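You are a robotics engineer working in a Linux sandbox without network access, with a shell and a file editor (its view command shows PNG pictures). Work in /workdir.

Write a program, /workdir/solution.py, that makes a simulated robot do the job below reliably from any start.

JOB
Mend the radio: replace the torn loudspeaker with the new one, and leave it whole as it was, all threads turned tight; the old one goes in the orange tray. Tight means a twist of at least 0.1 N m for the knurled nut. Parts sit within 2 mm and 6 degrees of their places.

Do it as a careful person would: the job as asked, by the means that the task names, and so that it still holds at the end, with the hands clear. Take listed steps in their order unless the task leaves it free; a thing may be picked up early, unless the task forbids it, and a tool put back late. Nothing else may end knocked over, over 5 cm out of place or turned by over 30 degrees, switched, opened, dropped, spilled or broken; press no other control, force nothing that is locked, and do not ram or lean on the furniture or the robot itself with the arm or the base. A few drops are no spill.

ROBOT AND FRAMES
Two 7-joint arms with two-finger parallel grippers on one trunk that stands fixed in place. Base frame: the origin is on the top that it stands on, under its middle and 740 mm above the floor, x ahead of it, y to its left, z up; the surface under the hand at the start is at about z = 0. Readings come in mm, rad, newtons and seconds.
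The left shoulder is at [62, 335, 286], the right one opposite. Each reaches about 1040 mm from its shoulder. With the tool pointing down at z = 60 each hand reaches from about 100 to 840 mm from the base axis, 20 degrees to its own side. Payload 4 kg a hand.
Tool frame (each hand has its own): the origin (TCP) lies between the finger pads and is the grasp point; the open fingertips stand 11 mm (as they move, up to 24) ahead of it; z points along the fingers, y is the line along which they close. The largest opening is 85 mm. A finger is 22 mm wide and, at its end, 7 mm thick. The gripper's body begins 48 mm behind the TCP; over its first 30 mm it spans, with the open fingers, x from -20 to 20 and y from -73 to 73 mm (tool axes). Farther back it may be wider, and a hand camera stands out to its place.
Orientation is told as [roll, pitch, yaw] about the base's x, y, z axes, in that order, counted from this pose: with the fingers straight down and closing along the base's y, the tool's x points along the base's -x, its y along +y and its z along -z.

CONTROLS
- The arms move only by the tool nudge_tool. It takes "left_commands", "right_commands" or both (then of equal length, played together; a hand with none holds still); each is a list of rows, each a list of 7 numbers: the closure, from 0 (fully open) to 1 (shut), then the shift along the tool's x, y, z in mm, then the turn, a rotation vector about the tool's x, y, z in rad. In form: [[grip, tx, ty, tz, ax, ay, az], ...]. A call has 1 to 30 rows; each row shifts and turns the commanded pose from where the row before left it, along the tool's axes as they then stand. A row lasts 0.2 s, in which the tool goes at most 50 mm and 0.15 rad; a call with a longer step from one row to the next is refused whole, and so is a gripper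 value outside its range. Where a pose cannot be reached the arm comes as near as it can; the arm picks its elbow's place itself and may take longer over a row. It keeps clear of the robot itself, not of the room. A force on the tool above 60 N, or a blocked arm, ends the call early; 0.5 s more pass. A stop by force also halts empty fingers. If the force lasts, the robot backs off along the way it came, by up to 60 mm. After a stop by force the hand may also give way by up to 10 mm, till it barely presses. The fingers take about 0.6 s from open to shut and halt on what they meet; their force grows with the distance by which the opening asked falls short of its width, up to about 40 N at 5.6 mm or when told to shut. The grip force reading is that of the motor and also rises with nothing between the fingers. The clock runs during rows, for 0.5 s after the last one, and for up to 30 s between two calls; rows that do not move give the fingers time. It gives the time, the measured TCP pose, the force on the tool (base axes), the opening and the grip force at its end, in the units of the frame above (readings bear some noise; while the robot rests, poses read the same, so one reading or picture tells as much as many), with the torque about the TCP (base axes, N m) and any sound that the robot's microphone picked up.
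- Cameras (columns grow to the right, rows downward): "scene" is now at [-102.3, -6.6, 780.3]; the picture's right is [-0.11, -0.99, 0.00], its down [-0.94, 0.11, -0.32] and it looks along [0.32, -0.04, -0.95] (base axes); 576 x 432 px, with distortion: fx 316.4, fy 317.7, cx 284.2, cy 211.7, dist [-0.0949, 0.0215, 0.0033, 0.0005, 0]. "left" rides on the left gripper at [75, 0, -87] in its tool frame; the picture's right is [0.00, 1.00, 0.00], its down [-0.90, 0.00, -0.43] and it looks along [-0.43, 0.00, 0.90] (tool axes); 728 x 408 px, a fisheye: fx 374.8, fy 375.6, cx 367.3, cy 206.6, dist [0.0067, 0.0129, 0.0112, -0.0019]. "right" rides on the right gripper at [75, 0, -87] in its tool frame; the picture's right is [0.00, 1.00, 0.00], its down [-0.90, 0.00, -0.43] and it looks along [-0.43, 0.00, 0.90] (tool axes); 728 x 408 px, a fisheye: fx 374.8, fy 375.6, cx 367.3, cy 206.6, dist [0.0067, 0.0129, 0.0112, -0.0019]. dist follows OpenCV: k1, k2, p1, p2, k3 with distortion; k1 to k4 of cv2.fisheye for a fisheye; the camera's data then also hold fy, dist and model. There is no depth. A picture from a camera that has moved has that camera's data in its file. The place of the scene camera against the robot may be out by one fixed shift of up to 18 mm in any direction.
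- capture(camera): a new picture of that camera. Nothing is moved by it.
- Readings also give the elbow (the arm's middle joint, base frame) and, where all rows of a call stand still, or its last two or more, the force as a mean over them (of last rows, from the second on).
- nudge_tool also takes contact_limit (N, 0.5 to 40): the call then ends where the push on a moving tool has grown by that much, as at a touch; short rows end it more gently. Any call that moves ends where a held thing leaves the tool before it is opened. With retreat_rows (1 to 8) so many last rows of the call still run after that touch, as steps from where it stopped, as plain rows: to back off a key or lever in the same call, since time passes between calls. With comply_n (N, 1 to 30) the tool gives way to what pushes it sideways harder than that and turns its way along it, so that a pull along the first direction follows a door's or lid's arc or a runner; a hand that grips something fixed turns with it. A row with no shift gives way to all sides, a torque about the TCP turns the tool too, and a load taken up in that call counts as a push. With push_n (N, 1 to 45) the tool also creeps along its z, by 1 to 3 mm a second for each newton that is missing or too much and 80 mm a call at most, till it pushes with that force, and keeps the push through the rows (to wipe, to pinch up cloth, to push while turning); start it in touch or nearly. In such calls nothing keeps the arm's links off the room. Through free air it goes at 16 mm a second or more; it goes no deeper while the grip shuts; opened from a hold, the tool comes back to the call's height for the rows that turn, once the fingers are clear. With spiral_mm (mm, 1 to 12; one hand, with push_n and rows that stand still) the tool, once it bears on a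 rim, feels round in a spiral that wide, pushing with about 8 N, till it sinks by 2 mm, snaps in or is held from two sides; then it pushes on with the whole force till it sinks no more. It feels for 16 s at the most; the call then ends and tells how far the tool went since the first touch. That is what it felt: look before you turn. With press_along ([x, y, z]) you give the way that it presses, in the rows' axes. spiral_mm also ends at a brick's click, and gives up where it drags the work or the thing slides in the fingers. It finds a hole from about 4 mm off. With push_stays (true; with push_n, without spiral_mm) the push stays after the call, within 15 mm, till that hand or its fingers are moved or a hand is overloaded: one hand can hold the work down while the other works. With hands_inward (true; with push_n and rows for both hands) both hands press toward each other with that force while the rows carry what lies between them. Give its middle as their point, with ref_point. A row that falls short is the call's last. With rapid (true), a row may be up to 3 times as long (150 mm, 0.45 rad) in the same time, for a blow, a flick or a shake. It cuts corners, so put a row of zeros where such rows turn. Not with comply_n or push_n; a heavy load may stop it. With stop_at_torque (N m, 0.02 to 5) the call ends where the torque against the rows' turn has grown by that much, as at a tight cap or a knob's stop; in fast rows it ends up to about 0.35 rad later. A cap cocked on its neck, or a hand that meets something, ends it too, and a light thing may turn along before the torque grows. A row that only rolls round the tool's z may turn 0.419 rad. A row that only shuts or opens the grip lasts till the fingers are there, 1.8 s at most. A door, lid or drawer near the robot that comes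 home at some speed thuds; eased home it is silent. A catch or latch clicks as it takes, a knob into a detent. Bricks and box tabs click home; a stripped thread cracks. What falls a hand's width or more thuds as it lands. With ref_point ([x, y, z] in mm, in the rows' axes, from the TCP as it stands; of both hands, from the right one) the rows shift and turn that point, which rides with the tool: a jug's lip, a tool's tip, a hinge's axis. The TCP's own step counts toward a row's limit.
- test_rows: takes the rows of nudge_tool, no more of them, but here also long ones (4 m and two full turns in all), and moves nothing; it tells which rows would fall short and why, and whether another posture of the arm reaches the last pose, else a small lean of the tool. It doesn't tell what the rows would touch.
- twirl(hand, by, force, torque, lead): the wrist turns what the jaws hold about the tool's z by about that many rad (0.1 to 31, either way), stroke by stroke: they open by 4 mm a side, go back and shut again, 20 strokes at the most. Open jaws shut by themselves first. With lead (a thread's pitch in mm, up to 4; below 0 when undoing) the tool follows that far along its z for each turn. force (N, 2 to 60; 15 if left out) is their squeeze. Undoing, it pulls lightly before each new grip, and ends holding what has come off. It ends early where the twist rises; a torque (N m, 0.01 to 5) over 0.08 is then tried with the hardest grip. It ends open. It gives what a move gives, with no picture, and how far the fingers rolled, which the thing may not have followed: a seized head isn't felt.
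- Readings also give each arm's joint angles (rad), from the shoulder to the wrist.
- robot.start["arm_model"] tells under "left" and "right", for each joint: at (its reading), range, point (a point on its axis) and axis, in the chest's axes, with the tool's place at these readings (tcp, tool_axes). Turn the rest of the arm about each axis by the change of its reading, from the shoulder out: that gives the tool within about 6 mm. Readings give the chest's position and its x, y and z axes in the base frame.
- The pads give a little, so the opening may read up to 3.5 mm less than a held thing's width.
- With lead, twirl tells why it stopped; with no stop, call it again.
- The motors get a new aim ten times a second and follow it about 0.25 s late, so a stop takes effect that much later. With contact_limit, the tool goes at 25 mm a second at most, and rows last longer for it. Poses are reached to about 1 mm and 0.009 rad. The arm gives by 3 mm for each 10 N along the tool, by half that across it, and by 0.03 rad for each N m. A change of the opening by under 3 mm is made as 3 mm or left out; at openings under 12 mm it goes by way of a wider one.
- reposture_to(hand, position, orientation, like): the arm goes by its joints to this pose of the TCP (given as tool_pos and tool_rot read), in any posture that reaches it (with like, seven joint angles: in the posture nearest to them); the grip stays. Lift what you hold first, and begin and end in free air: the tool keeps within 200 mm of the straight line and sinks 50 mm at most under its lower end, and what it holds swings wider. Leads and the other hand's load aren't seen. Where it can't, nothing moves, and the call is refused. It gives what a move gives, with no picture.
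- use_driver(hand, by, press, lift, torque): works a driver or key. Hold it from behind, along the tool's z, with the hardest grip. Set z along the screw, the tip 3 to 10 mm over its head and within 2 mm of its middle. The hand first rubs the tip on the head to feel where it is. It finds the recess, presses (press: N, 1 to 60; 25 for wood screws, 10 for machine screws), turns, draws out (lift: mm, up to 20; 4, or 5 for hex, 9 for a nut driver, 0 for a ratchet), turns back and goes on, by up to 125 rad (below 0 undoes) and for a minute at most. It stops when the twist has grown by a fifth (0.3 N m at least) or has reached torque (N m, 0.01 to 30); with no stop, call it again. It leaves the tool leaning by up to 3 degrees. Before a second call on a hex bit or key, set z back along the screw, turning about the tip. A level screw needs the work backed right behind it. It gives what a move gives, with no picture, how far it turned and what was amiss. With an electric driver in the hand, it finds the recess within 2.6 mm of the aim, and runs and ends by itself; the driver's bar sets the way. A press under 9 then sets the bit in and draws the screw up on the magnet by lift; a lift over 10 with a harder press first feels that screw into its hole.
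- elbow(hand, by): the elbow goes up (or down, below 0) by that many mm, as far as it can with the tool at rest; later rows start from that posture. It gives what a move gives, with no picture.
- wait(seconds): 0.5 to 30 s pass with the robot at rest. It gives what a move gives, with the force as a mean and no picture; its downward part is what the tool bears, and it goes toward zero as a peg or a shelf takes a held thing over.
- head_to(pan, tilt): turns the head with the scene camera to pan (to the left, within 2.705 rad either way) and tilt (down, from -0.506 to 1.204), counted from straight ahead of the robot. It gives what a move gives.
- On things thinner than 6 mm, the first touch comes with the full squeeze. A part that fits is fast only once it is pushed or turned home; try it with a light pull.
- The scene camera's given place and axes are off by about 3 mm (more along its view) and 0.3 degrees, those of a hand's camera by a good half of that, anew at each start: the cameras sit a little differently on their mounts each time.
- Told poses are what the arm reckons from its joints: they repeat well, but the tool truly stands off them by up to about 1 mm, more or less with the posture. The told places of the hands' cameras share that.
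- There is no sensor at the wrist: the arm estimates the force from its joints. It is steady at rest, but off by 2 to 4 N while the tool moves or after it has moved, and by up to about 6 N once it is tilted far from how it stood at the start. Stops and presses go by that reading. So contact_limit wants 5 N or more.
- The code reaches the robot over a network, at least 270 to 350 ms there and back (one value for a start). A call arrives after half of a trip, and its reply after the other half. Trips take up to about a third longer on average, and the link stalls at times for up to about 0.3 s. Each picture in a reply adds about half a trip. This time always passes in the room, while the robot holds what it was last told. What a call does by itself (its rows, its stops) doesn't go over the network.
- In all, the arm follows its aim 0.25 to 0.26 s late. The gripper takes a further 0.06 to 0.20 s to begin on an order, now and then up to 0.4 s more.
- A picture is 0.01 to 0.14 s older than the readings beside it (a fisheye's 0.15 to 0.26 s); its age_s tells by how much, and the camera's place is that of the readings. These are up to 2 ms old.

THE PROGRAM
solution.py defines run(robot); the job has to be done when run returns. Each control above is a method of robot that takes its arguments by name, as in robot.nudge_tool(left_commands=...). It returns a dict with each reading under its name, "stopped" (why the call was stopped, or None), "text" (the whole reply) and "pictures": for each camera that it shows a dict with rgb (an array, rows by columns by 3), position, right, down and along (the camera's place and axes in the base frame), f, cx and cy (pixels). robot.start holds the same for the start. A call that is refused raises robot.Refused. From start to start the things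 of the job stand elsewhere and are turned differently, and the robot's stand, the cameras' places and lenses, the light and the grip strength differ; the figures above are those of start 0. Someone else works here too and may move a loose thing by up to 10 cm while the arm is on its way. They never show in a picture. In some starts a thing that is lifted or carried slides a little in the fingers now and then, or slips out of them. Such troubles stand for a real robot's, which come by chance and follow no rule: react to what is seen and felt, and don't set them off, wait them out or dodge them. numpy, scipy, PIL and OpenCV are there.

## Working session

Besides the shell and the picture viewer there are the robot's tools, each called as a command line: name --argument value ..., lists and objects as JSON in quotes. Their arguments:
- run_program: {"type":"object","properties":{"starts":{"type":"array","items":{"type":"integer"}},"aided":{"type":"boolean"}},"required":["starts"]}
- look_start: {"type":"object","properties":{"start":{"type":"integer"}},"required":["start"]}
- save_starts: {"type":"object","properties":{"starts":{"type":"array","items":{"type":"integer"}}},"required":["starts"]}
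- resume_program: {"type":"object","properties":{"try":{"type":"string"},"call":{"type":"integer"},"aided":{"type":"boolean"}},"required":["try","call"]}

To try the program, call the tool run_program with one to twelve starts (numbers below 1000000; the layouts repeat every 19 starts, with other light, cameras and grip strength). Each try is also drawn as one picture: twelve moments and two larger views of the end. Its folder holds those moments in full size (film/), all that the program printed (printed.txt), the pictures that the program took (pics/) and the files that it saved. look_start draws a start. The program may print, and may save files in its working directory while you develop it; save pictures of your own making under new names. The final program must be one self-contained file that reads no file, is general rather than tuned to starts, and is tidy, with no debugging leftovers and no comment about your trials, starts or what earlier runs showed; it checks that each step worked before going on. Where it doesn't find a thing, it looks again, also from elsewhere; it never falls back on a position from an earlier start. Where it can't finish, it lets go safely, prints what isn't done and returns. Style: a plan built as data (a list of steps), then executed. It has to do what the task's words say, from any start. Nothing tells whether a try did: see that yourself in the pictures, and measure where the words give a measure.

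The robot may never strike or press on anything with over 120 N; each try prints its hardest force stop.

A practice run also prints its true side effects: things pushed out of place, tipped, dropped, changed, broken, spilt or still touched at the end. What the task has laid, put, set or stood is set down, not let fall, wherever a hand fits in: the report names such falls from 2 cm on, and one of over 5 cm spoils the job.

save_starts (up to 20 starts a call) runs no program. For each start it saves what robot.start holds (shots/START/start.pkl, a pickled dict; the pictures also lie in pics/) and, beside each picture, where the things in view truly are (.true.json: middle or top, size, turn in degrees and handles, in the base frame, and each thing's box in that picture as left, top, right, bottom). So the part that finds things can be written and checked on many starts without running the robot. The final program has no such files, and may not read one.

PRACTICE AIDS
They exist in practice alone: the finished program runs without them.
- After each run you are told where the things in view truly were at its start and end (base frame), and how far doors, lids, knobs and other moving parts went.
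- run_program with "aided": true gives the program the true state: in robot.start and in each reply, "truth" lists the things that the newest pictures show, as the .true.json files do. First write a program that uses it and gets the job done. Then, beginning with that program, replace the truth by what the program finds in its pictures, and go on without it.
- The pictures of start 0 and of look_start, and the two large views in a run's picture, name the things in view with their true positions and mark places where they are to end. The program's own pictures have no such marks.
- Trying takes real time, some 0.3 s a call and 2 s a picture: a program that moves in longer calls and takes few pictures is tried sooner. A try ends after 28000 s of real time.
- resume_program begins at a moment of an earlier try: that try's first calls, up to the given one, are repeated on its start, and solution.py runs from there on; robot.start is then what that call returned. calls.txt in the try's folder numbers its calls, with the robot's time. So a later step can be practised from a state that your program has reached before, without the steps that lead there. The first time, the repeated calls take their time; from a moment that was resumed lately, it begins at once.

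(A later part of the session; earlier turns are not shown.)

```bash
cd /workdir && cat src/c_shapes.py
```

```text
# ---------------------------------------------------------------- what the things look like
# An outline is rows of [x, y, z, nx, ny, contrast, side]: points on a thing's edges with their
# outward normals. The contrast is 1 where the inside is brighter, -1 where it is darker and 0 where
# it may be either. Some edges show only on the side that is near to the camera, or far from it.

NEAR, FAR = 1, -1


def edge(a, b, normal, contrast=0, side=0, step=5.0):
    count = max(2, round(math.dist(a, b) / step))
    share = (np.arange(count)[:, None] + 0.5) / count
    points = np.array(a, float) * (1 - share) + np.array(b, float) * share
    return np.c_[points, np.tile([*normal, contrast, side], (count, 1))]


def circle(radius, z, contrast=0, side=0, x=0.0, count=32):
    angles = np.arange(count) * 2 * math.pi / count
    normals = np.c_[np.cos(angles), np.sin(angles)]
    return np.c_[normals * radius + (x, 0), np.full(count, z), normals, np.tile([contrast, side], (count, 1))]


def rectangle(length, width, z, contrast=0, side=0, x=0.0, y=0.0, corner=1.0, step=5.0):
    a, b = length / 2, width / 2
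    rows = [edge((corner - a, s * b, z), (a - corner, s * b, z), (0, s), contrast, side, step) for s in (-1, 1)]
    rows += [edge((s * a, corner - b, z), (s * a, b - corner, z), (s, 0), contrast, side, step / 2) for s in (-1, 1)]
    return np.vstack(rows) + (x, y, 0, 0, 0, 0, 0)


def placed(outline, place):
    turn = turn_z(place[3])
    return np.c_[outline[:, :3] @ turn.T + place[:3], outline[:, 3:5] @ turn[:2, :2].T, outline[:, 5:]]


def ear(end):
    return np.vstack([edge((end * 28, s * 6.15, 3.8), (end * 37.5, s * 6.15, 3.8), (0, s), step=1.6) for s in (-1, 1)]
                     + [edge((end * 39.1, -4.5, 4), (end * 39.1, 4.5, 4), (end, 0), step=1.2),
                        circle(2.1, 4, -1, x=end * 33, count=12)])


@dataclass(frozen=True, eq=False)
class Lathe:
    """A turned shape that is tipped toward its own x. Its outline depends on where it is seen from."""
    profile: np.ndarray   # rows of [radius, height above its waist], from the bottom up
    tip: float

    def waist(self):
        """How high its waist is above what it lies on."""
        return float(np.max(self.profile @ (math.sin(self.tip), -math.cos(self.tip))))

    def outline(self, place, eye):
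        frame = turn_z(place[3]) @ Rotation.from_rotvec([0, self.tip, 0]).as_matrix()
        waist = place[:3] + (0, 0, self.waist())
        eye = (eye - waist) @ frame
        lines = []
        for radius, z in self.profile:
            x, y, _, nx, ny, _, _ = circle(radius, z, count=round(8 + radius)).T
            lines.append(np.c_[x, y, np.full(len(x), z), -ny, nx, 0 * x])
        for (r0, z0), (r1, z1) in zip(self.profile, self.profile[1:]):
            cosine = (r0 + (r1 - r0) * (eye[2] - z0) / max(z1 - z0, 1e-6)) / math.hypot(*eye[:2])
            for way in (-1, 1) if abs(cosine) < 1 and z1 > z0 + 3 else ():
                out = heading(math.atan2(eye[1], eye[0]) + way * math.acos(cosine))
                a, b = np.r_[out * r0, z0], np.r_[out * r1, z1]
                points = edge(a, b, (0, 0), step=2.0)[:, :3]
                lines.append(np.c_[points, np.tile(b - a, (len(points), 1))])
        points, tangents = np.hsplit(np.vstack(lines), 2)
        rays = (eye - points) / np.linalg.norm(eye - points, axis=1)[:, None]
        x, y, z = np.moveaxis(points + np.geomspace(1, 40, 12)[:, None, None] * rays, -1, 0)
        shown = np.all(np.hypot(x, y) > np.interp(z, *self.profile.T[::-1], left=0, right=0) - 0.2, 0)
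        normals = (np.cross(rays, tangents)[shown] @ frame.T)[:, :2]
        normals /= np.linalg.norm(normals, axis=1)[:, None] + 1e-9
        return np.c_[points[shown] @ frame.T + waist, normals, np.zeros((len(normals), 2))]


@dataclass(frozen=True, eq=False)
class Thing:
    name: str
    length: float
    width: float          # what the fingers close on
    height: float
    corner: float         # radius of its corners, seen from above
    outline: object       # rows of edges, or a lathe
    period: float = 0.0   # the turn after which it looks the same; 0 if it is round
    keyed: bool = False   # whether it has to go back turned as it was
    end: int = 0          # the shaft that it belongs on
    seat: float = 0.0     # height of its underside in the radio
    entry: float = 0.0    # height of its underside where it may first touch on its way in
    proud: float = 2.0    # how far above its seat it may come to a stop and still be in
    bite: float = 0.0     # height of the fingertips above its underside in a grip
    gape: float = 12.0    # by how much the fingers open wider to take or leave it
    sure: float = 0.55    # the least score of a sighting that is believed wherever it lies
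    tint: tuple = ()      # the range of its colour's warmth against the table's, if it is told by that
    waist: float = 0.0    # height of the point about which it is turned upright
    tip: float = 0.0      # by how much it has tipped over
    righted: object = None   # what it is once it has been turned up by one stage


SHAFTS = {-1: "volume", 1: "tuning"}
SHAFT, SHAFT_TOP = 70.0, 58.0
THREAD_TOP, THREAD_PITCH = 42.0, 1.0
CASE_TOP, PANEL_TOP, KNOB_TOP = 22.0, 36.0, 64.0
TRAY_FLOOR = 4.0
LEAFLET_LEAN = 157.0

KNOBS = {end: Thing(f"{name} knob", 24, 24, 16, 12, np.vstack([
    circle(8.1, 16, 1), circle(11.7, 14.3, side=FAR, count=24), circle(11.6, 0, side=NEAR, count=24)]),
    keyed=True, end=end, seat=48, entry=SHAFT_TOP, proud=3.5, bite=2.5, sure=0.42, waist=8)
    for end, name in SHAFTS.items()}
NUTS = {end: Thing(f"{name} nut", 20.6, 19.4, 8, 9.7, np.vstack([
    circle(9.4, 8.3), circle(4.45, 8.3, count=16), circle(9.5, 0, side=NEAR, count=16)]),
    end=end, seat=PANEL_TOP, entry=SHAFT_TOP, bite=1.8, sure=0.44, waist=4) for end, name in SHAFTS.items()}
PANEL = Thing("front panel", 190, 58, 14, 9, np.vstack([
    rectangle(190, 58, 14, corner=10), circle(21.3, 14, -1, count=24),
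    rectangle(26.8, 46.2, 14, -1, x=40.9, step=4)]), 2 * math.pi, True, seat=22, entry=SHAFT_TOP - 10, bite=3.0)
RING = Thing("clamp ring with the grille", 78, 50.4, 12, 22, np.vstack([
    ear(-1), ear(1), circle(24.9, 6, side=FAR, count=24), circle(19.9, 12.3, side=NEAR, count=24)]),
    math.pi, True, seat=27, entry=36, bite=-1.1)
OLD_SPEAKER, NEW_SPEAKER = (Thing(f"{age} loudspeaker", 46, 46, 23, 23, np.vstack([
    circle(19.8, 23, -1, count=48), circle(23, 23, side=FAR, count=32)]),
    seat=4, entry=16, proud=4.0, bite=16.5, gape=7.0, sure=0.42, waist=21) for age in ("torn", "new"))
RADIO = Thing("radio", 190, 58, 39, 9, np.vstack([
    rectangle(190, 58, 21.8, corner=10, step=8), rectangle(190, 58, 0, side=NEAR, corner=10, step=12),
    rectangle(185.7, 53.7, 21.8, -1, corner=10, step=10), rectangle(20.3, 22.4, 20, 1, x=50, y=-2, step=3),
    edge((-40, -20, 5.6), (-40, 20, 5.6), (1, 0), step=2),
    *[circle(radius, z, x=end * SHAFT, count=count) for end in SHAFTS for radius, z, count in ((8.15, 34, 28), (1.9, 58, 8))]]),
    2 * math.pi, True, bite=9.0)
SOCKET = np.vstack([circle(15, 10.5, count=24), *[rectangle(7.7, 3.6, 13, 1, x=end * 19, corner=0.3, step=2) for end in SHAFTS]])
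TRAY = Thing("orange tray", 110, 90, 26, 8, np.vstack([
    rectangle(110, 90, 25.6, side=FAR, corner=8), rectangle(109.5, 89.5, 3, side=NEAR, corner=8)]),
    math.pi, sure=0.42, tint=(0.45, 9.0))
TRAY_RIM = rectangle(104.4, 84.4, 25.6, -1, corner=8)
LEAFLET = Thing("leaflet", 420, 195, 265, 0, np.vstack([
    edge((-205, 0, 0), (205, 0, 0), (0, -1), step=12),
    edge((-205, LEAFLET_LEAN, 265), (205, LEAFLET_LEAN, 265), (0, 1), step=24),
    *[edge((s * 210, LEAFLET_LEAN * k - 5, 265 * k), (s * 210, LEAFLET_LEAN * k + 5, 265 * k), (s, 0))
      for s in (-1, 1) for k in np.linspace(0.05, 0.95, 8)]]), 2 * math.pi, tint=(0.045, 0.4))


def with_tipped(part, profile, *angles):
    """The part and what it is when it lies tipped over by each of these angles, in degrees."""
    shapes = [part]
    for tip in map(math.radians, angles):
        lathe = Lathe(np.array(profile, float) - (0, part.waist), tip)
        height = lathe.waist() + np.max(lathe.profile @ (math.sin(tip), math.cos(tip)))
        shapes.append(replace(part, name=f"tipped {part.name}", height=height, outline=lathe, period=2 * math.pi,
                              keyed=True, bite=0.0, waist=lathe.waist(), tip=tip, righted=shapes[-1]))
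    return shapes


SHAPES = {shape: shapes for shapes in (
    *[with_tipped(knob, [(3, 0), (11.8, 0), (11.7, 14.3), (8.1, 16)], 90, 180) for knob in KNOBS.values()],
    *[with_tipped(nut, [(4.4, 0), (9.6, 0), (9.6, 8), (4.4, 8)], 90) for nut in NUTS.values()],
    *[with_tipped(speaker, [(13, 0), (13.5, 9.5), (23, 17.3), (23, 23), (19.8, 23)], 60)
      for speaker in (OLD_SPEAKER, NEW_SPEAKER)],
    *[[thing] for thing in (PANEL, RING, RADIO, TRAY, LEAFLET)]) for shape in shapes}
```

```bash
cd /workdir && cat src/d_vision.py
```

```text
# ---------------------------------------------------------------- seeing

@dataclass
class Sighting:
    place: np.ndarray
    score: float = 0.0    # share of the edges in view that the picture bears out
    seen: float = 0.0     # share of the edges that are in view


def weakest_share(normals, part, whole):
    """The share that some edges have of others, in the direction that they fix the least."""
    part, whole = (normals.T * weights @ normals for weights in (part, whole))
    return float(np.linalg.eigvals(np.linalg.solve(whole + 0.01 * np.eye(2), part)).real.min())


class View:
    """A picture with its camera, and the part of it that is not hidden."""

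    def __init__(self, picture, shift):
        self.picture, self.on_hand = picture, picture["model"] == "fisheye"
        self.rgb = picture["rgb"].astype(np.float32)
        self.origin = np.array(picture["position"], float) + shift
        self.axes = np.array([picture["right"], picture["down"], picture["along"]], float).T
        self.clear = np.zeros(self.rgb.shape[:2], np.uint8)
        self.clear[3:-3, 3:-3] = 1

    def project(self, points):
        p, k = self.picture, self.picture["dist"]
        x, y, z = np.moveaxis((points - self.origin) @ self.axes, -1, 0)
        if self.on_hand:
            r = np.hypot(x, y) + 1e-9
            t = np.minimum(np.arctan2(r, z), 1.6)
            s = t * (1 + k[0] * t ** 2 + k[1] * t ** 4 + k[2] * t ** 6 + k[3] * t ** 8) / r
            u, v = x * s, y * s
        else:
            z = np.maximum(z, np.hypot(x, y) / 1.8 + 1e-9)
            a, b = x / z, y / z
            r2 = a * a + b * b
            s = 1 + k[0] * r2 + k[1] * r2 ** 2 + k[4] * r2 ** 3
            u = a * s + 2 * k[2] * a * b + k[3] * (r2 + 2 * a * a)
            v = b * s + k[2] * (r2 + 2 * b * b) + 2 * k[3] * a * b
        return np.stack([p["cx"] + p["f"] * u, p["cy"] + p["fy"] * v], -1).astype(np.float32)

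    def sample(self, image, points, how=cv2.INTER_LINEAR):
        """The image's values at a table of points."""
        return cv2.remap(image, self.project(points), None, how)

    def grain(self, point):
        """The size of a pixel at that point, in mm."""
        return np.linalg.norm(point - self.origin) / self.picture["f"]

    def hiding(self, spheres=(), hulls=()):
        """A copy of the view that is blind behind these spheres and convex bodies."""
        view = copy.copy(self)
        view.clear = self.clear.copy()
        shapes = [np.concatenate([np.linspace(a, b, 6) for a, b in itertools.combinations(h, 2)]) for h in hulls]
        for *centre, radius in spheres:
            ray = centre - self.origin
            distance = np.linalg.norm(ray)
            if distance > radius + 12 and ray @ self.axes[:, 2] > 0:
                u = np.cross(ray, self.axes[:, 0] + self.axes[:, 1] / 3)
                u /= np.linalg.norm(u)
                rim = RIM @ [u, np.cross(ray / distance, u)]
                shapes.append(centre + rim * radius / math.sqrt(1 - (radius / distance) ** 2))
        for points in shapes:
            ahead = points[(points - self.origin) @ self.axes[:, 2] > 0]
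            if len(ahead) > 2:
                cv2.fillConvexPoly(view.clear, cv2.convexHull(self.project(ahead).round().astype(np.int32)), 0)
        return view

    def tinted(self, low, high):
        """A copy of the view in which what is well lit and by so much warmer than the table is white."""
        red, green, blue = np.moveaxis(np.log(cv2.GaussianBlur(self.rgb, (0, 0), 0.8) + 8), -1, 0)
        grid = np.stack(np.meshgrid(np.arange(-50, 230, 5.0), np.arange(-280, 280, 5.0), [0.0]), -1)[:, :, 0]
        clear = self.shows(grid)
        light, warmth = (image - np.median(self.sample(image, grid)[clear]) for image in (green, red - blue))
        soft = 0.03 + abs(low) / 2
        match = np.clip(np.minimum(warmth - low, high - warmth) / soft + 0.5, 0, 1) * np.clip(4 * light + 4, 0, 1)
        match = cv2.morphologyEx(match, cv2.MORPH_OPEN, np.ones((3, 3), np.uint8))
        match = cv2.morphologyEx(match, cv2.MORPH_CLOSE, cv2.getStructuringElement(cv2.MORPH_ELLIPSE, (7, 7)))
        view = copy.copy(self)
        view.rgb = np.dstack([60 + 180 * match] * 3).astype(np.float32)
        return view

    def facing(self, outline, place):
        """The edges that face the camera when the outline is at that place."""
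        if isinstance(outline, Lathe):
            return outline.outline(place, self.origin)
        rows = placed(outline, place)
        toward = np.sum((self.origin - rows[:, :3])[:, :2] * rows[:, 3:5], 1)
        return rows[rows[:, 6] * (toward - 15) >= 0]

    def shows(self, points):
        return self.sample(self.clear, points, cv2.INTER_NEAREST) > 0

    def edge_fields(self, image, centre, z, cell, half):
        """How edges lie in the picture as seen from above at height z: two signed and two unsigned fields."""
        steps = np.arange(-half, half + 1) * cell
        grid = np.stack([*np.meshgrid(centre[0] + steps, centre[1] + steps, indexing="ij"),
                         np.full((len(steps),) * 2, z)], -1)
        flat = self.sample(image, grid)
        clear = cv2.erode(self.sample(self.clear, grid, cv2.INTER_NEAREST), np.ones((3, 3), np.uint8))
        gx, gy = (cv2.Sobel(flat, -1, *order, scale=1 / 8) * clear[..., None] for order in ((0, 1), (1, 0)))
        xx, yy, xy = (gx * gx).mean(2), (gy * gy).mean(2), (gx * gy).mean(2)
        power = xx + yy + 0.035 ** 2
        size = np.sqrt(power)
        return [gx.mean(2) / size, gy.mean(2) / size, (xx - yy) / power, 2 * xy / power, clear.astype(np.float32)]

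    def search(self, outline, place, reach, yaws):
        """The few places within reach of that one where the outline matches best."""
        patterns = [self.facing(outline, np.r_[place[:3], yaw]) - (*place[:2], 0, 0, 0, 0, 0) for yaw in yaws]
        for rows in patterns if isinstance(outline, Lathe) else ():
            rows[:, 2] = 3 * np.round(rows[:, 2] / 3)
        x, y, heights = np.vstack(patterns)[:, :3].T
        radius, grain = np.hypot(x, y).max(), self.grain(place[:3])
        cell = max(1.2 * grain, radius / 90, reach / 130)
        span = math.ceil(reach / cell)
        half = span + math.ceil(radius / cell) + 1
        image = np.log(cv2.GaussianBlur(self.rgb, (0, 0), 0.6 * cell / grain) + 14)
        fields = {z: self.edge_fields(image, place, z, cell, half) for z in np.unique(heights)}
        best = np.full((2 * span + 1,) * 2, -1.0, np.float32)
        best_yaw = np.zeros(best.shape)
        for yaw, rows in zip(yaws, patterns):
            total, seen = np.zeros_like(best), np.zeros_like(best)
            for x, y, z, nx, ny, contrast, _ in rows.tolist():
                i, j = half - span + round(x / cell), half - span + round(y / cell)
                gx, gy, along, across, clear = (f[i:i + len(best), j:j + len(best)] for f in fields[z])
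                if contrast:
                    total -= contrast * nx * gx + contrast * ny * gy
                else:
                    total += (nx * nx - ny * ny) * along + 2 * nx * ny * across
                seen += clear
            total /= np.maximum(seen, 0.6 * len(rows), dtype=np.float32)
            best_yaw[total > best] = yaw
            best = np.maximum(best, total)
        places = []
        while len(places) < 5 and best.max() > 0.1:
            i, j = np.unravel_index(best.argmax(), best.shape)
            places.append(np.array([place[0] + (i - span) * cell, place[1] + (j - span) * cell,
                                    place[2], best_yaw[i, j]]))
            cv2.circle(best, (int(j), int(i)), max(3, round(min(radius, reach) / 4 / cell)), -1.0, -1)
        return places

    def edge_offsets(self, rows, grain, window):
        """For each edge, how far along its normal the picture shows it, and how clearly (0 to 1)."""
        step = grain / 2
        t = np.arange(-round(window / step) - 4, round(window / step) + 5) * step
        normal = np.c_[rows[:, 3:5], np.zeros(len(rows))]
        line = rows[:, None, :3] + normal[:, None] * t[None, :, None]
        aside = np.cross(normal, (0, 0, grain))[:, None]
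        left, middle, right = (gaussian_filter1d(self.sample(self.rgb, line + s * aside, cv2.INTER_CUBIC), 1.1, 1)
                               for s in (-1, 0, 1))
        profile = (left + middle + right) / 3
        slope = 2 * np.gradient(profile, axis=1)
        strength = np.where(rows[:, 5:6] == 0, np.sqrt((slope ** 2).mean(2)), -rows[:, 5:6] * slope.mean(2))
        before, here, after = strength[:, 3:-5], strength[:, 4:-4], strength[:, 5:-3]
        peaks = np.where((here >= before) & (here > after), np.maximum(here, 0), 0)
        pick = np.arange(len(rows)), (np.sqrt(peaks) * np.exp(-(t[4:-4] / window) ** 2)).argmax(1)
        bend = np.minimum(before[pick] - 2 * here[pick] + after[pick], -1e-6)
        offset = t[4:-4][pick[1]] + step * np.clip((before[pick] - after[pick]) / (2 * bend), -0.5, 0.5)
        sideways = np.sqrt((((right - left) / 2) ** 2).mean(2))[:, 4:-4][pick]
        noise = 1.5 + 0.02 * profile.mean(2)[:, 4:-4][pick]
        return offset, peaks[pick] ** 2 / (peaks[pick] ** 2 + 2 * sideways ** 2 + noise ** 2)

    def fit(self, outline, place, turns=True, give=0.0):
        """Pull the outline onto the picture's edges; its height may give by about so many mm."""
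        place, level = np.array(place, float), place[2]
        grain = self.grain(np.r_[place[:2], np.median(self.facing(outline, place)[:, 2])])
        stiffness = np.diag([0.02, 0.02, 1 / (give ** 2 + 1e-9), 0.02 if turns else 1e12])
        for pixels in (5, 4, 3, 2.5, 2.5):
            whole = self.facing(outline, place)
            seen = self.shows(whole[None, :, :3])[0]
            if seen.sum() < 8:
                return Sighting(place)
            rows = whole[seen]
            offset, clarity = self.edge_offsets(rows, grain, pixels * grain)
            lever, ray, normals = rows[:, :2] - place[:2], rows[:, :3] - self.origin, rows[:, 3:5]
            effect = np.c_[normals, np.sum(ray[:, :2] * normals, 1) / -ray[:, 2],
                           lever[:, 0] * normals[:, 1] - lever[:, 1] * normals[:, 0]]
            change, pull = np.zeros(4), stiffness[2] * (level - place[2])
            for scale in (pixels / 2, pixels / 4, 0.6, 0.6):
                weight = clarity / (1 + ((offset - effect @ change) / (scale * grain)) ** 2)
                change = np.linalg.solve(effect.T * weight @ effect + stiffness, effect.T * weight @ offset + pull)
            place += change * (1, 1, give > 0, turns)
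        support = clarity * np.exp(-((offset - effect @ change) / (0.25 + grain)) ** 2)
        return Sighting(place, weakest_share(normals, support, 1.0), weakest_share(whole[:, 3:5], seen, 1.0))

    def best_match(self, thing, outline, place, reach, twist):
        """The most convincing fit of the outline within that reach and twist of the place."""
        view, pattern, by_tint = self, outline, thing.tint and not self.on_hand
        if by_tint:
            view, pattern = self.tinted(*thing.tint), thing.outline * (1, 1, 1, 1, 1, 0, 1) + (0, 0, 0, 0, 0, 1, 0)
        twist = min(twist, thing.period / 2)
        steps = math.ceil(twist * thing.length / 2 / max(2.5 * self.grain(place[:3]), reach / 40))
        yaws = place[3] + np.linspace(-twist, twist, 2 * steps + 1)
        give = 2.0 if self.on_hand and thing.period and not thing.tip else 0.0
        tiles = (-2, 0, 2) if thing.tip and reach > 60 else (0,)
        reach /= len(tiles)
        fits = [self.fit(outline, guess, thing.period > 0, give) for i, j in itertools.product(tiles, tiles)
                for guess in view.search(pattern, place + (i * reach, j * reach, 0, 0), reach, yaws)]
        fits = [replace(fit, place=np.r_[fit.place[:2], place[2], fit.place[3]]) for fit in fits
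                if abs(fit.place[2] - place[2]) < 2.5 + 2 * give]
        for fit in fits if by_tint else ():
            points = placed(outline, fit.place)[None, :, :3]
            points = 0.8 * points + 0.2 * points.mean(1)
            inside = self.sample(view.rgb, points)[self.shows(points)]
            fit.score *= np.sum(inside > 110) / max(inside.size, 1)
        return max(fits, key=lambda fit: fit.score * min(1.0, fit.seen / 0.5), default=Sighting(place))


RIM = np.array([heading(a) for a in np.arange(14) * 2 * math.pi / 14])
```

```bash
cd /workdir && cat src/e_world.py
```

```text
# ---------------------------------------------------------------- where the things are

FINGER_WIDTH = 22.0


def solids_of(thing, place):
    solids = [box(place, place[3], thing.length, thing.width, place[2], place[2] + thing.height, thing.corner)]
    if thing is RADIO:
        solids += [drum(place[:2] + heading(place[3]) * end * SHAFT, 12, 0, KNOB_TOP) for end in SHAFTS]
    return solids


def spheres_of(thing):
    """Spheres round the thing's sides, in its own frame."""
    radius = min(thing.height / 2, thing.width / 2.9)
    a, b = thing.length / 2 - radius, thing.width / 2 - radius
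    ring = [(a, b, radius), (-a, b, radius), (-a, -b, radius), (a, -b, radius)]
    centres = np.vstack([rod(ring[i - 1], ring[i], 1.6 * radius)[1:, :3] for i in range(4)])
    knobs = [(end * SHAFT, 0, KNOB_TOP - 6, 6) for end in SHAFTS if thing is RADIO]
    return np.vstack([np.c_[centres, np.full(len(centres), radius)], *knobs])


def in_frame_of(place, points):
    return (np.asarray(points)[..., :3] - place[:3]) @ turn_z(place[3])


def gap_to_leaflet(spheres, place):
    """The leaflet is a wedge: its place is the middle of its foot, and it leans back toward its own y."""
    along, back, up = np.moveaxis(in_frame_of(place, spheres), -1, 0)
    ahead = (up * LEAFLET_LEAN - back * LEAFLET.height) / math.hypot(LEAFLET_LEAN, LEAFLET.height)
    across = np.max([ahead, -back, back - LEAFLET.width, up - LEAFLET.height], 0)
    beside = np.abs(along) - LEAFLET.length / 2
    gap = np.hypot(np.maximum(across, 0), np.maximum(beside, 0)) + np.minimum(np.maximum(across, beside), 0)
    return (gap - spheres[..., 3]).min(1)


def apart(thing, a, b):
    """How far the thing's farthest point is from one of two places to the other."""
    return math.dist(a[:2], b[:2]) + (abs(wrap(a[3] - b[3])) * thing.length / 2 if thing.period else 0)


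@dataclass(frozen=True)
class World:
    """What is known of the things."""
    places: dict         # of those that stand loose, and spots booked for those that are fitted
    fitted: frozenset    # the parts that sit in the radio
    span: tuple = ()     # from which x to which the table reaches

    def seat(self, part):
        radio = self.places[RADIO]
        return np.array([*(radio[:2] + heading(radio[3]) * part.end * SHAFT), part.seat, radio[3]])

    def landing(self, part):
        """Where the part comes to rest when it is put in; a nut gets as far as its thread."""
        seat = self.seat(part)
        return np.r_[seat[:2], THREAD_TOP, seat[3]] if part in NUTS.values() else seat

    def place(self, thing):
        return self.seat(thing) if thing in self.fitted else self.places[thing]

    def lifting(self, thing):
        places = {other: place for other, place in self.places.items() if other not in SHAPES[thing]}
        return replace(self, places=places, fitted=self.fitted - {thing})

    def setting(self, thing, place):
        return self.lifting(thing).booking(thing, np.array(place, float))

    def booking(self, part, place):
        return replace(self, places={**self.places, part: place})

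    def unbooked(self):
        return replace(self, places={thing: place for thing, place in self.places.items() if thing not in self.fitted})

    def fitting(self, part):
        return replace(self.lifting(part), fitted=self.fitted | {part})

    def bearer(self, place):
        """The radio or the tray, if the place is in or on it."""
        for thing in (RADIO, TRAY):
            if thing in self.places and place[2] > 1:
                along, across, _ = np.abs(in_frame_of(self.places[thing], place))
                if along < thing.length / 2 and across < thing.width / 2:
                    return thing
        return None

    def floor(self, xy):
        """The height of what a thing would stand on at that point."""
        radio = PANEL_TOP if PANEL in self.fitted else CASE_TOP
        return {RADIO: radio, TRAY: TRAY_FLOOR, None: 0.0}[self.bearer(np.r_[xy[:2], TRAY_FLOOR])]

    def shafts(self):
        return [drum(self.seat(nut), 12 if nut in self.fitted else 4.5, 0, KNOB_TOP) for nut in NUTS.values()]

    def discarded(self):
        return any(self.bearer(self.places[shape]) is TRAY for shape in SHAPES[OLD_SPEAKER] if shape in self.places)

    def strays(self):
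        """The parts that lie tipped over, or loose on the radio or in the tray, where they don't belong."""
        return [thing for thing, place in self.unbooked().places.items() if (thing.tip or self.bearer(place))
                and not (thing in SHAPES[OLD_SPEAKER] and self.discarded())]

    def solids(self, without=()):
        if LEAFLET not in self.places:
            return [box((0, 0), 0, 2000, 2000, 0, LEAFLET.height + 20)]
        return [solid for thing, place in self.places.items() if thing not in (LEAFLET, *without)
                for solid in solids_of(thing, place)]

    def hulls(self, without=()):
        """Corners of the loose things, which may hide others."""
        hulls = [corners(solid) for thing, place in self.unbooked().places.items()
                 if thing not in (LEAFLET, *without) for solid in solids_of(thing, place)]
        if LEAFLET in self.places and LEAFLET not in without:
            hulls.append(placed(LEAFLET.outline, self.places[LEAFLET])[:, :3][::4])
        return hulls

    def outline(self, thing):
        """The edges that the thing shows; those of the radio depend on what sits in it."""
        if thing is not RADIO:
            return np.vstack([TRAY.outline, TRAY_RIM]) if thing is TRAY else thing.outline
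        if PANEL not in self.fitted:
            return RADIO.outline if self.fitted & {OLD_SPEAKER, NEW_SPEAKER} else np.vstack([RADIO.outline, SOCKET])
        tops = [part for end in SHAFTS for part in [part for part in (KNOBS[end], NUTS[end]) if part in self.fitted][:1]]
        return np.vstack([placed(part.outline, (part.end * SHAFT, 0, part.seat, 0)) for part in (PANEL, *tops)])


@dataclass(frozen=True, eq=False)
class Hold:
    """How a thing sits in a hand that is tilted about the line along which its fingers close."""
    thing: Thing
    offset: np.ndarray   # of the thing's place from the TCP, in axes that turn with the tool's yaw
    turn: float = 0.0    # the tool's yaw less the thing's
    tilt: float = 0.0

    @staticmethod
    def meant(thing, tilt=0.0, shift=0.0, turn=0.0):
        """The hold with that tilt, and with the thing's middle that far along the pads."""
        depth = tip_depth(thing.width)
        bite = max(thing.bite, min(thing.bite, 2.0) + FINGER_WIDTH / 2 * abs(math.sin(tilt)))
        shift += math.copysign(6.0, tilt) * (bite > thing.bite)
        offset = np.array([shift - depth * math.sin(tilt), 0, -bite - depth * math.cos(tilt)])
        return Hold(thing, offset, turn, tilt)

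    @staticmethod
    def by_waist(thing, tilt, turn):
        """The hold on a tipped thing, with the fingertips as far past its waist as the floor lets them go."""
        past = min(7.0, (thing.waist - 1.5 - FINGER_WIDTH / 2 * abs(math.sin(tilt))) / math.cos(tilt))
        depth = tip_depth(thing.width) - past
        return Hold(thing, np.array([-depth * math.sin(tilt), 0, -depth * math.cos(tilt) - thing.waist]), turn, tilt)

    def righted(self):
        """The hold as it is once the hand has turned a tipped thing up by one stage."""
        thing, next_stage = self.thing, self.thing.righted
        if not next_stage:
            return self
        by = (next_stage.tip - thing.tip) * math.cos(self.turn)
        offset = Rotation.from_rotvec([0, by, 0]).apply(self.offset + (0, 0, thing.waist)) - (0, 0, next_stage.waist)
        return Hold(next_stage, offset, self.turn, self.tilt + by)

    def seen(self, place, pose):
        """The hold as it is when the thing stands at that place with the tool at that pose."""
        return replace(self, offset=in_frame_of(pose, place), turn=pose[3] - place[3])

    def place(self, pose):
        return np.array([*(pose[:3] + turn_z(pose[3]) @ self.offset), pose[3] - self.turn])

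    def pose(self, place, yaw):
        x, y, z = place[:3] - turn_z(yaw) @ self.offset
        return pose_of((x, y), z, yaw, self.tilt * heading(yaw))

    def spheres(self):
        """The thing's spheres in the tool's frame."""
        spheres = spheres_of(self.thing)
        centres = spheres[:, :3] @ turn_z(-self.turn if self.thing.period else 0).T + self.offset
        return np.c_[centres @ axes_of(pose_of((0, 0), 0, 0, (self.tilt, 0))), spheres[:, 3]]

    def empty(self):
        return hand_spheres(self.thing.width + self.thing.gape)

    def body(self):
        return np.vstack([self.empty(), self.spheres()])


def holds_for(thing):
    """The ways to hold the thing, the plainest first."""
    if thing.tip:
        by = thing.tip - thing.righted.tip
        return [Hold.by_waist(thing, *style) for tilt in by / 2 + np.array([0, 0.13, 0.26, -0.26, 0.52])
                if by - 0.8 < tilt < 1.05 for style in ((tilt, 0.0), (tilt - by, math.pi))]
    tilts = np.arange(-3, 4) * 0.15 if thing in (RADIO, PANEL) else np.arange(-5, 6) * 0.15
    shifts = (0, 20, -20, 40, -40, 60, -60, 75, -75) if thing in (RADIO, PANEL) else (0,)
    styles = sorted(itertools.product(tilts, shifts), key=lambda style: 100 * abs(style[0]) + abs(style[1]))
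    return [Hold.meant(thing, *style) for style in styles]
```

```bash
cd /workdir && cat src/f_plan.py
```

```text
# ---------------------------------------------------------------- finding ways

REST_JOINTS = np.array([0.0, -0.03, 0.0, 1.53, 0.0, 1.65, 0.55])
REST_OPENING, LOOK_OPENING = 30.0, 70.0
JOINT_ROOM = np.array([0.25, 0.2, 0.25, 0.05, 0.25, 0.15, 0.25])
SPARE = 3.0          # mm that a choice keeps in hand for what a closer look may change
HAND_MARGIN, LINK_MARGIN = 6.0, 10.0
PRESS_RISE = 38.0
SWING_HEIGHTS = (240.0, 170.0, 320.0, 400.0)
YAW_STEP = math.pi / 12


@dataclass(frozen=True, eq=False)
class Stance:
    """How an arm stands."""
    arm: Arm
    pose: np.ndarray
    joints: np.ndarray
    body: np.ndarray     # spheres of the hand and of what it holds, in the tool's frame

    def spheres(self, link_margin=0.0):
        links = link_spheres(self.arm.forward(self.joints)[0][None])[0]
        return np.vstack([carried(self.body, self.pose[None])[0], links + (0, 0, 0, link_margin)])


class Space:
    """What an arm has to keep clear of. Slack is the gap to each kind of obstacle less its margin."""

    def __init__(self, world, other, without=(), spare=0.0):
        self.solids, self.leaflet = world.solids(without), world.places.get(LEAFLET)
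        self.other, self.spare = other.spheres(LINK_MARGIN), spare
        self.far_wall = max([470.0] + [place[0] + 200 for place in world.places.values()])

    def slack(self, spheres):
        x, y, _, radius = np.moveaxis(spheres, -1, 0)
        walls = np.min([self.far_wall - x, x + 190, 425 - np.abs(y)], 0) - radius
        leaflet = np.full(len(x), np.inf) if self.leaflet is None else gap_to_leaflet(spheres, self.leaflet)
        return np.c_[gap_to_spheres(spheres, MAST) - 14, gap_to_spheres(spheres, self.other) - HAND_MARGIN,
                     leaflet - 12, walls.min(1)] - self.spare

    def arm_slack(self, frames):
        return self.slack(link_spheres(frames)) - (0, LINK_MARGIN, 0, 0)

    def hand_slack(self, body, poses):
        spheres = carried(body, np.asarray(poses))
        low = gap_to_boxes(spheres, self.solids) - 3, gap_to_boxes(spheres, STAND) - 5
        return np.c_[self.slack(spheres), np.transpose(low) - self.spare]

    def lets_swing(self, start, goal):
        """Whether the arm can go by its joints from one stance to the other."""
        points, _, tcps, axes = zip(*map(start.arm.forward, np.linspace(start.joints, goal.joints, 20)))
        slack = np.c_[self.hand_slack(start.body, list(map(pose_from, tcps, axes))), self.arm_slack(np.array(points))]
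        return bool(np.all(slack >= np.minimum(slack[[0, -1]].min(0) - 8, (30, 30, 30, -5, 30, 30, 20, 20, 30, -5))))


def along(start, corners, step, turn):
    """Poses along the straight legs from the start through the corners, leg by leg."""
    return [between(a, b, step, turn) for a, b in zip([start, *corners], corners)]


def detours(start, goal):
    """Lists of corners that lead from the start to the goal, the quickest first."""
    def over(pose, rise):
        return [backed(pose, min(rise, 60)) + (0, 0, max(rise - 60, 0), 0, 0, 0)] if 0 < rise < 440 - pose[2] else []

    def effort(corners):
        legs = np.abs(np.diff([start, *corners], axis=0))
        return np.sum(np.maximum(np.linalg.norm(legs[:, :3], axis=1), 200 * legs[:, 3:].sum(1)) + 40)

    rises, random = (0, 25, 55, 100, 170, 260), np.random.default_rng(0)
    ways = [over(start, a) + over(goal, b) + [goal] for a in rises for b in rises]
    for _ in range(240):
        middle = (start + goal) / 2
        middle[:2] += random.normal(0, 70, 2)
        middle[2] = np.clip(min(start[2], goal[2]) + random.uniform(-90, 260), min(start[2], goal[2]), 430)
        turn = [np.r_[middle[:3], end[3:]] for end in (start, goal)]
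        ways.append(over(start, random.choice(rises[:4])) + [[middle], turn, turn[:1], turn[1:]][random.integers(4)]
                    + over(goal, random.choice(rises[:4])) + [goal])
    return sorted({np.array(way).tobytes(): way for way in ways}.values(), key=effort)


def route(stance, goal, space, then=(), room=JOINT_ROOM):
    """Corners of a free way to the goal from which the arm can go on as told, and its stance there."""
    arm, start = stance.arm, stance.pose
    ends = space.hand_slack(stance.body, [start, goal])
    if ends[1].min() < -SPARE - 1:
        return None
    hand_need = np.minimum(ends.min(0), (1, 1, 3, 0, 5, 3)) - 1
    arm_need = np.minimum(space.arm_slack(arm.forward(stance.joints)[0][None])[0], 0) - 1
    room = np.minimum(room, arm.room(stance.joints) - 0.02)
    known, tries = {}, 0

    def clear(a, b):
        key = a.tobytes() + b.tobytes()
        if key not in known:
            known[key] = all(np.all(space.hand_slack(stance.body, between(a, b, step, step / 120)) >= hand_need)
                             for step in (50, 10))
        return known[key]

    for corners in detours(start, goal):
        if all(clear(a, b) for a, b in zip([start, *corners], corners)):
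            legs = along(start, [*corners, *then], 40, 0.2)
            followed = arm.follow(stance.joints, np.vstack(legs), room)
            if followed and np.all(space.arm_slack(followed[1]) >= arm_need):
                arrival = sum(len(leg) for leg in legs[:len(corners)]) - 1
                return corners, replace(stance, pose=goal, joints=followed[0][arrival])
            tries += 1
            if tries > 25:
                break
    return None


def way_to_swing(stance, rest, space):
    """Corners of a way up to where the arm can go on by its joints to its rest."""
    inward = rest.pose - (30, 40 * SIDE[stance.arm.hand], 0, 0, 0, 0) - stance.pose
    for turned, z, share in itertools.product((0.0, 0.5, 1.0), SWING_HEIGHTS, (0.0, 0.25, 0.6, 1.0)):
        x, y, _, yaw = (stance.pose + inward * (share, share, 0, turned, 0, 0))[:4]
        way = route(stance, pose_of((x, y), max(stance.pose[2] + 5, z), yaw), space, (), 0.6 * JOINT_ROOM)
        if way and space.lets_swing(way[1], rest):
            return way[0]
    return None


@dataclass(frozen=True, eq=False)
class Site:
    """How a hand comes down on a thing's place."""
    hand: str
    hold: Hold
    low: np.ndarray
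    high: np.ndarray     # where the empty hand comes and goes
    lifted: np.ndarray   # where the loaded hand comes and goes
    cost: float


@dataclass(frozen=True, eq=False)
class Station:
    """How one hand works at a shaft, between two yaws, while the other holds the radio down."""
    hand: str
    yaws: tuple
    press: np.ndarray


def hover_rise(world, place):
    return KNOB_TOP + 7 - place[2] if world.bearer(place) is RADIO else 40.0


def first(option):
    return option[0]


def tightness(slack):
    return 1.5 * max(0.0, 12.0 - slack)


class Planner:
    """Chooses hands, grips and places, with the idle arm at its rest."""

    def __init__(self, arms):
        self.arms, self.rests, self.postures = arms, {}, {}
        for hand, arm in arms.items():
            pose = pose_of((360, 320 * SIDE[hand]), 420, 2.62 * SIDE[hand])
            joints = arm.follow(REST_JOINTS, [pose] * 3, 0.0)[0][-1]
            self.rests[hand] = Stance(arm, pose, joints, hand_spheres(REST_OPENING))

    def space(self, world, hand, without=(), spare=SPARE):
        return Space(world, self.rests[OTHER[hand]], without, spare)

    def posture(self, hand, pose, body, space):
        """The stance in which the arm would come to the pose from its rest, if it can stand so."""
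        arm, rest, key = self.arms[hand], self.rests[hand], (hand, *np.round(pose / (3, 3, 3, 0.03, 0.03, 0.03)))
        if key not in self.postures:
            way = np.vstack(along(rest.pose, [at_height(pose, max(pose[2], 260)), pose], 80, 0.4))
            self.postures[key] = arm.follow(rest.joints, way, -np.inf)
        if self.postures[key]:
            joints, frames = self.postures[key]
            if np.all(arm.room(joints[-1]) > 1.3 * JOINT_ROOM) and space.arm_slack(frames[-1:]).min() > 0:
                return Stance(arm, pose, joints[-1], body)
        return None

    def sites(self, world, hand, hold, place, yaws, room=0.0, spare=SPARE, taking=False):
        """The ways to hold the thing at the place with one of these yaws and that much room round it."""
        bearer = world.bearer(place)
        seated = bearer is RADIO and not hold.thing.tip and math.dist(place[:2], world.seat(hold.thing)[:2]) < 8
        if not len(yaws) or (hold.tilt and seated):
            return []
        space = self.space(world, hand, (hold.thing, bearer), spare)
        if bearer is RADIO and not seated:
            space.solids += world.shafts()
        body, rise = hold.empty() if taking else hold.body(), hover_rise(world, place)
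        lows = np.array([hold.pose(place, yaw) for yaw in yaws])
        lift = 4.0 if hold.thing is RADIO else rise
        slacks = np.min([space.hand_slack(body if up <= lift else hold.empty(), backed(lows, up)).min(1)
                         for up in {0, lift, rise / 2, rise}], 0)
        if room:
            load = carried(hold.spheres(), lows)
            gaps = [gap_to_boxes(load, space.solids + STAND), gap_to_leaflet(load, space.leaflet),
                    (load[..., 0] - load[..., 3]).min(1) - world.span[0],
                    world.span[1] - (load[..., 0] + load[..., 3]).max(1)]
            slacks[np.min(gaps, 0) < room] = -1
        sites = []
        for low, slack in zip(lows, slacks):
            stance = slack >= 0 and self.posture(hand, low, body, space)
            if stance:
                strain = 40 * np.maximum(0, 3 * JOINT_ROOM - stance.arm.room(stance.joints)).sum()
                sites.append(Site(hand, hold, low, backed(low, rise), backed(low, lift), tightness(slack) + strain))
        return sites

    def yaws(self, world, hand, thing, place, turn=None):
        """The yaws with which the thing can be held at the place, given its turn in the hand."""
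        if turn is not None and thing.keyed:
            return self.arms[hand].yaws(place, place[3] + turn, 2 * math.pi)
        across = thing.period or (world.bearer(place) is RADIO and not thing.end)
        return self.arms[hand].yaws(place, place[3], math.pi if across else YAW_STEP)

    def spots(self, world, hand, hold, near):
        """Sites for setting the held thing aside on the table, spot by spot, the best first."""
        grid = np.array([(x, y, 8.0, hold.thing.width / 2) for x in np.arange(*world.span, 15.0)
                         for y in np.arange(-300.0, 301, 15)])[:, None]
        gaps = np.minimum(gap_to_boxes(grid, world.solids([hold.thing]) + STAND),
                          gap_to_leaflet(grid, world.places[LEAFLET]))
        x, y = grid[:, 0, 0], grid[:, 0, 1]
        shoulder = self.arms[hand].shoulder
        behind = in_frame_of(world.places[LEAFLET], grid[:, 0])[:, 1]
        drawbacks = [5 * (36 - gaps), 190 - np.hypot(x, y), np.abs(y) - 220, 2 * (behind + 30)]
        costs = np.hypot(x - near[0], y - near[1]) / 2 + np.maximum(0, drawbacks).sum(0)
        usable = (gaps > 18) & (np.hypot(x - shoulder[0], y - shoulder[1]) > 235)
        for i in sorted(np.flatnonzero(usable), key=lambda i: costs[i]):
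            place = np.array([x[i], y[i], 0.0, 0.0])
            yaws = self.arms[hand].yaws(place, 0.0, YAW_STEP * (1 if hold.thing.period else 2))
            sites = [site for site in self.sites(world, hand, hold, place, yaws, 18.0) if site.cost < tightness(3)]
            if sites:
                yield sites

    def drops(self, world, hand, hold, place, spare=SPARE):
        yaws = self.yaws(world, hand, hold.thing, place, hold.turn)
        return self.sites(world, hand, hold, place, yaws, spare=spare)

    def picks(self, world, hand, hold):
        place = world.place(hold.thing)
        yaws = self.yaws(world, hand, hold.thing, place, hold.turn if hold.thing.tip else None)
        sites = self.sites(world, hand, hold, place, yaws, taking=True)
        return [replace(site, hold=replace(hold, turn=site.low[3] - place[3])) for site in sites]

    def delivery(self, world, stance, sites, spare=SPARE):
        """The best of the sites to which the loaded hand can go from the stance."""
        space, room = self.space(world, stance.arm.hand, spare=spare), JOINT_ROOM * (1 if spare else 0.6)
        sites = sorted(sites, key=lambda site: site.cost + 3 * abs(site.low[3] - stance.pose[3]))
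        return next((site for site in sites[:6] if route(stance, site.lifted, space, [site.low], room)), None)

    def carry(self, world, holds, targets, hands=HANDS):
        """Sites for taking a thing and for leaving it; targets(hand, hold) gives the choice of the latter."""
        for hold in holds:
            options = []
            for hand in hands:
                drops, own = None, []
                for pick in self.picks(world, hand, hold):
                    if drops is None or hold.thing.keyed:
                        drops = targets(hand, pick.hold)
                    if drops:
                        ways = [drop.cost + 3 * abs(drop.low[3] - pick.low[3])
                                + math.dist(drop.low[:2], pick.low[:2]) / 20 for drop in drops]
                        own.append((pick.cost + min(ways), pick, drops))
                options += sorted(own, key=first)[:5]
            for _, pick, drops in sorted(options, key=first):
                empty = replace(self.rests[pick.hand], body=hold.empty())
                way = route(empty, pick.high, self.space(world, pick.hand), [pick.low])
                if way:
                    joints = way[1].arm.follow(way[1].joints, [pick.lifted] * 2, -np.inf)[0][-1]
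                    loaded = Stance(way[1].arm, pick.lifted, joints, hold.body())
                    drop = self.delivery(world.lifting(hold.thing), loaded, drops)
                    if drop:
                        return pick, drop
        return None

    def carry_to(self, world, holds, place, hands=HANDS):
        lifted = world.lifting(holds[0].thing)
        return self.carry(world, holds, lambda hand, hold: self.drops(lifted, hand, hold, place), hands)

    def carry_aside(self, world, holds):
        thing = holds[0].thing
        near = world.places[thing] if thing in world.places else world.seat(thing)
        lifted = world.lifting(thing)
        return self.carry(world, holds, lambda hand, hold: next(self.spots(lifted, hand, hold.righted(), near), []))

    def relay(self, world, holds, place):
        """A carry to a spot on the table from which another grip takes the thing on to the place."""
        def spots(hand, hold):
            return next((sites for sites in itertools.islice(self.spots(world, hand, hold, place), 10)
                         if self.carry_to(world.setting(hold.thing, hold.place(sites[0].low)), holds, place)), [])
        return self.carry(world, holds, spots)

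    def lookouts(self, world, hand, xy, z, spare=SPARE):
        """Poses over that point that the open hand can take, by rising yaw."""
        space, body = self.space(world, hand, spare=spare), hand_spheres(LOOK_OPENING)
        poses = [pose_of(xy, z, yaw) for yaw in self.arms[hand].yaws(xy, 0.0, 2 * YAW_STEP)]
        slacks = space.hand_slack(body, poses).min(1)
        return [pose for pose, slack in zip(poses, slacks) if slack >= 0 and self.posture(hand, pose, body, space)]

    def viewpoints(self, world, xy, handy=None, past=()):
        """Hands and poses for looking at that point from a safe height, each unlike those before it and the past ones."""
        options = []
        for hand, dx, dy in itertools.product(HANDS, (-60, 0, 60), (-60, 0, 60)):
            for pose in self.lookouts(world, hand, xy + (dx, dy), 165.0, 15.0):
                aim, eye = pose[:2] + 35 * heading(pose[3]), [*(pose[:2] - 75 * heading(pose[3])), pose[2] + 87]
                blocked = gap_to_boxes(rod(eye, (*xy, 20), 25)[None], STAND)[0] < 0
                turn = abs(pose[3] - self.rests[hand].pose[3])
                options.append((math.dist(aim, xy) + 100 * blocked + 5 * turn - 40 * (hand == handy), hand, pose))
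        chosen = []
        for _, hand, pose in sorted(options, key=first):
            if all(abs(wrap(pose[3] - other[3])) > 1.2 or math.dist(pose[:2], other[:2]) > 100
                   for _, other in (*past, *chosen)):
                chosen.append((hand, pose))
        return chosen[:5]

    def presses(self, world, hand, end):
        """Poses in which the shut fingers can hold the radio down beyond its middle, with their costs."""
        radio, body = world.places[RADIO], hand_spheres(0.0)
        away = radio[3] + (math.pi if end > 0 else 0)
        poses, costs = [], []
        for out, aside in ((34, 0), (42, 0), (34, 13), (34, -13), (44, 13), (44, -13)):
            tip = [*(radio[:2] + out * heading(away) + aside * heading(away + math.pi / 2)), PANEL_TOP]
            for lean, swing, yaw in itertools.product((0.1, 0.22, 0.34, 0.46, 0.58), (-0.7, 0.0, 0.7),
                                                      self.arms[hand].yaws(tip, away, 2 * YAW_STEP)):
                poses.append(pose_of(tip, PANEL_TOP, yaw, lean * heading(away + swing)))
                costs.append(25 * lean + abs(aside) / 4 + 3 * abs(swing))
        poses = np.array(poses)
        poses[:, :3] -= axes_of(poses)[:, :, 2] * tip_depth(0.0)
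        spheres = carried(body, poses)
        poses[:, 2] += PANEL_TOP - (spheres[..., 2] - spheres[..., 3]).min(1)
        space = self.space(world, hand, [RADIO])
        space.solids += solids_of(RADIO, radio)[1:]
        slacks = space.hand_slack(body, poses).min(1)
        return poses[slacks >= 0], [cost + tightness(slack) / 2 for cost, slack in zip(costs, slacks) if slack >= 0]

    def stations(self, world, end):
        """Stations for that shaft, the best first."""
        hold, seat, options = Hold.meant(NUTS[end]), world.seat(NUTS[end]), []
        for hand in (hand for hand in HANDS if SIDE[hand] * (seat[1] - world.places[RADIO][1]) > -15):
            sites = self.sites(world, hand, hold, seat, self.arms[hand].yaws(seat, seat[3], YAW_STEP))
            presses, costs = self.presses(world, OTHER[hand], end) if len(sites) > 6 else ((), ())
            if not len(presses):
                continue
            holders = carried(hand_spheres(0.0), presses)
            gaps = np.array([gap_to_spheres(holders, carried(hold.body(), site.low[None])[0]) for site in sites])
            for steps in (12, 9, 6):
                for i in range(len(sites) - steps):
                    window = sites[i:i + steps + 1]
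                    if window[-1].low[3] - window[0].low[3] < (steps + 0.5) * YAW_STEP:
                        own = max(site.cost for site in window) / 2 + (12 - steps)
                        slacks = gaps[i:i + steps + 1].min(0) - HAND_MARGIN - SPARE
                        options += [(own + costs[k] + tightness(slacks[k]) / 2, window, presses[k])
                                    for k in np.flatnonzero(slacks >= 0)]
        routed = 0
        for _, window, press in sorted(options, key=first):
            hand = window[0].hand
            holder = self.posture(OTHER[hand], press, hand_spheres(0.0), self.space(world, OTHER[hand], [RADIO]))
            if not holder:
                continue
            beside = Space(world, holder, [RADIO], SPARE)
            if all(self.posture(hand, site.low, hold.body(), beside) for site in window[::3]):
                station = Station(hand, (window[0].low[3], window[-1].low[3]), press)
                if self.can_man(world, station, window[0], window[-1].low):
                    yield station
                routed += 1
                if routed > 12:
                    return

    def can_man(self, world, station, site, last):
        """Whether both hands can come to the station from their rests."""
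        worker = replace(self.rests[station.hand], body=hand_spheres(36.0))
        way = route(worker, site.high, self.space(world, station.hand), [site.low, last])
        holder = replace(self.rests[OTHER[station.hand]], body=hand_spheres(0.0))
        return bool(way and route(holder, backed(station.press, PRESS_RISE), Space(world, way[1], spare=SPARE),
                                  [station.press]))

    def layout(self, world):
        """The world with spots booked for the large parts, if all can be done with the radio where it is."""
        if not any(self.drops(world, hand, Hold.meant(PANEL, turn=turn), world.seat(PANEL))
                   for hand in HANDS for turn in (0, math.pi)):
            return None
        stations = {}
        for end in SHAFTS:
            stations[end] = next(self.stations(world, end), None)
            if not stations[end]:
                return None
        for part in (part for part in (PANEL, RING) if part in world.fitted):
            carry = self.carry_aside(world, holds_for(part))
            if not carry:
                return None
            world = world.booking(part, carry[1].hold.place(carry[1].low))
        crowded = world
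        for part in (part for part in (*KNOBS.values(), *NUTS.values()) if part in world.fitted):
            sites = next(self.spots(crowded, stations[part.end].hand, Hold.meant(part), world.seat(part)), None)
            if not sites:
                return None
            crowded = crowded.booking(part, sites[0].hold.place(sites[0].low))
        return world

    def benches(self, world):
        """Free places for the radio, its own first and then those that lie best between the two arms."""
        home = world.places[RADIO]
        yield home
        places = np.array([(x, y, 0, home[3] + wrap(yaw - home[3], math.pi)) for x in np.arange(150.0, 300, 8)
                           for y in np.arange(-96.0, 97, 12) for yaw in math.pi / 2 + np.arange(-4, 5) * 0.2])
        hold = Hold.meant(RADIO)
        spheres = carried(hold.spheres(), np.array([hold.pose(place, place[3]) for place in places]))
        gaps = np.minimum(gap_to_boxes(spheres, world.solids([RADIO])),
                          np.min([gap_to_leaflet(spheres, world.places[LEAFLET]) - 12,
                                  world.span[1] + 8 - (spheres[..., 0] + spheres[..., 3]).max(1)], 0))
        costs = (np.hypot(places[:, 0] - 215, places[:, 1]) + 60 * np.abs(wrap(places[:, 3] - math.pi / 2, math.pi))
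                 + 3 * np.maximum(0, 22 - gaps))
        yield from places[[i for i in np.argsort(costs) if gaps[i] > 8][:150]]

    def bench(self, world):
        """Where to work on the radio."""
        return next((place for place in self.benches(world) if self.layout(world.setting(RADIO, place))
                     and (place is world.places[RADIO] or self.carry_to(world, holds_for(RADIO), place))), None)
```

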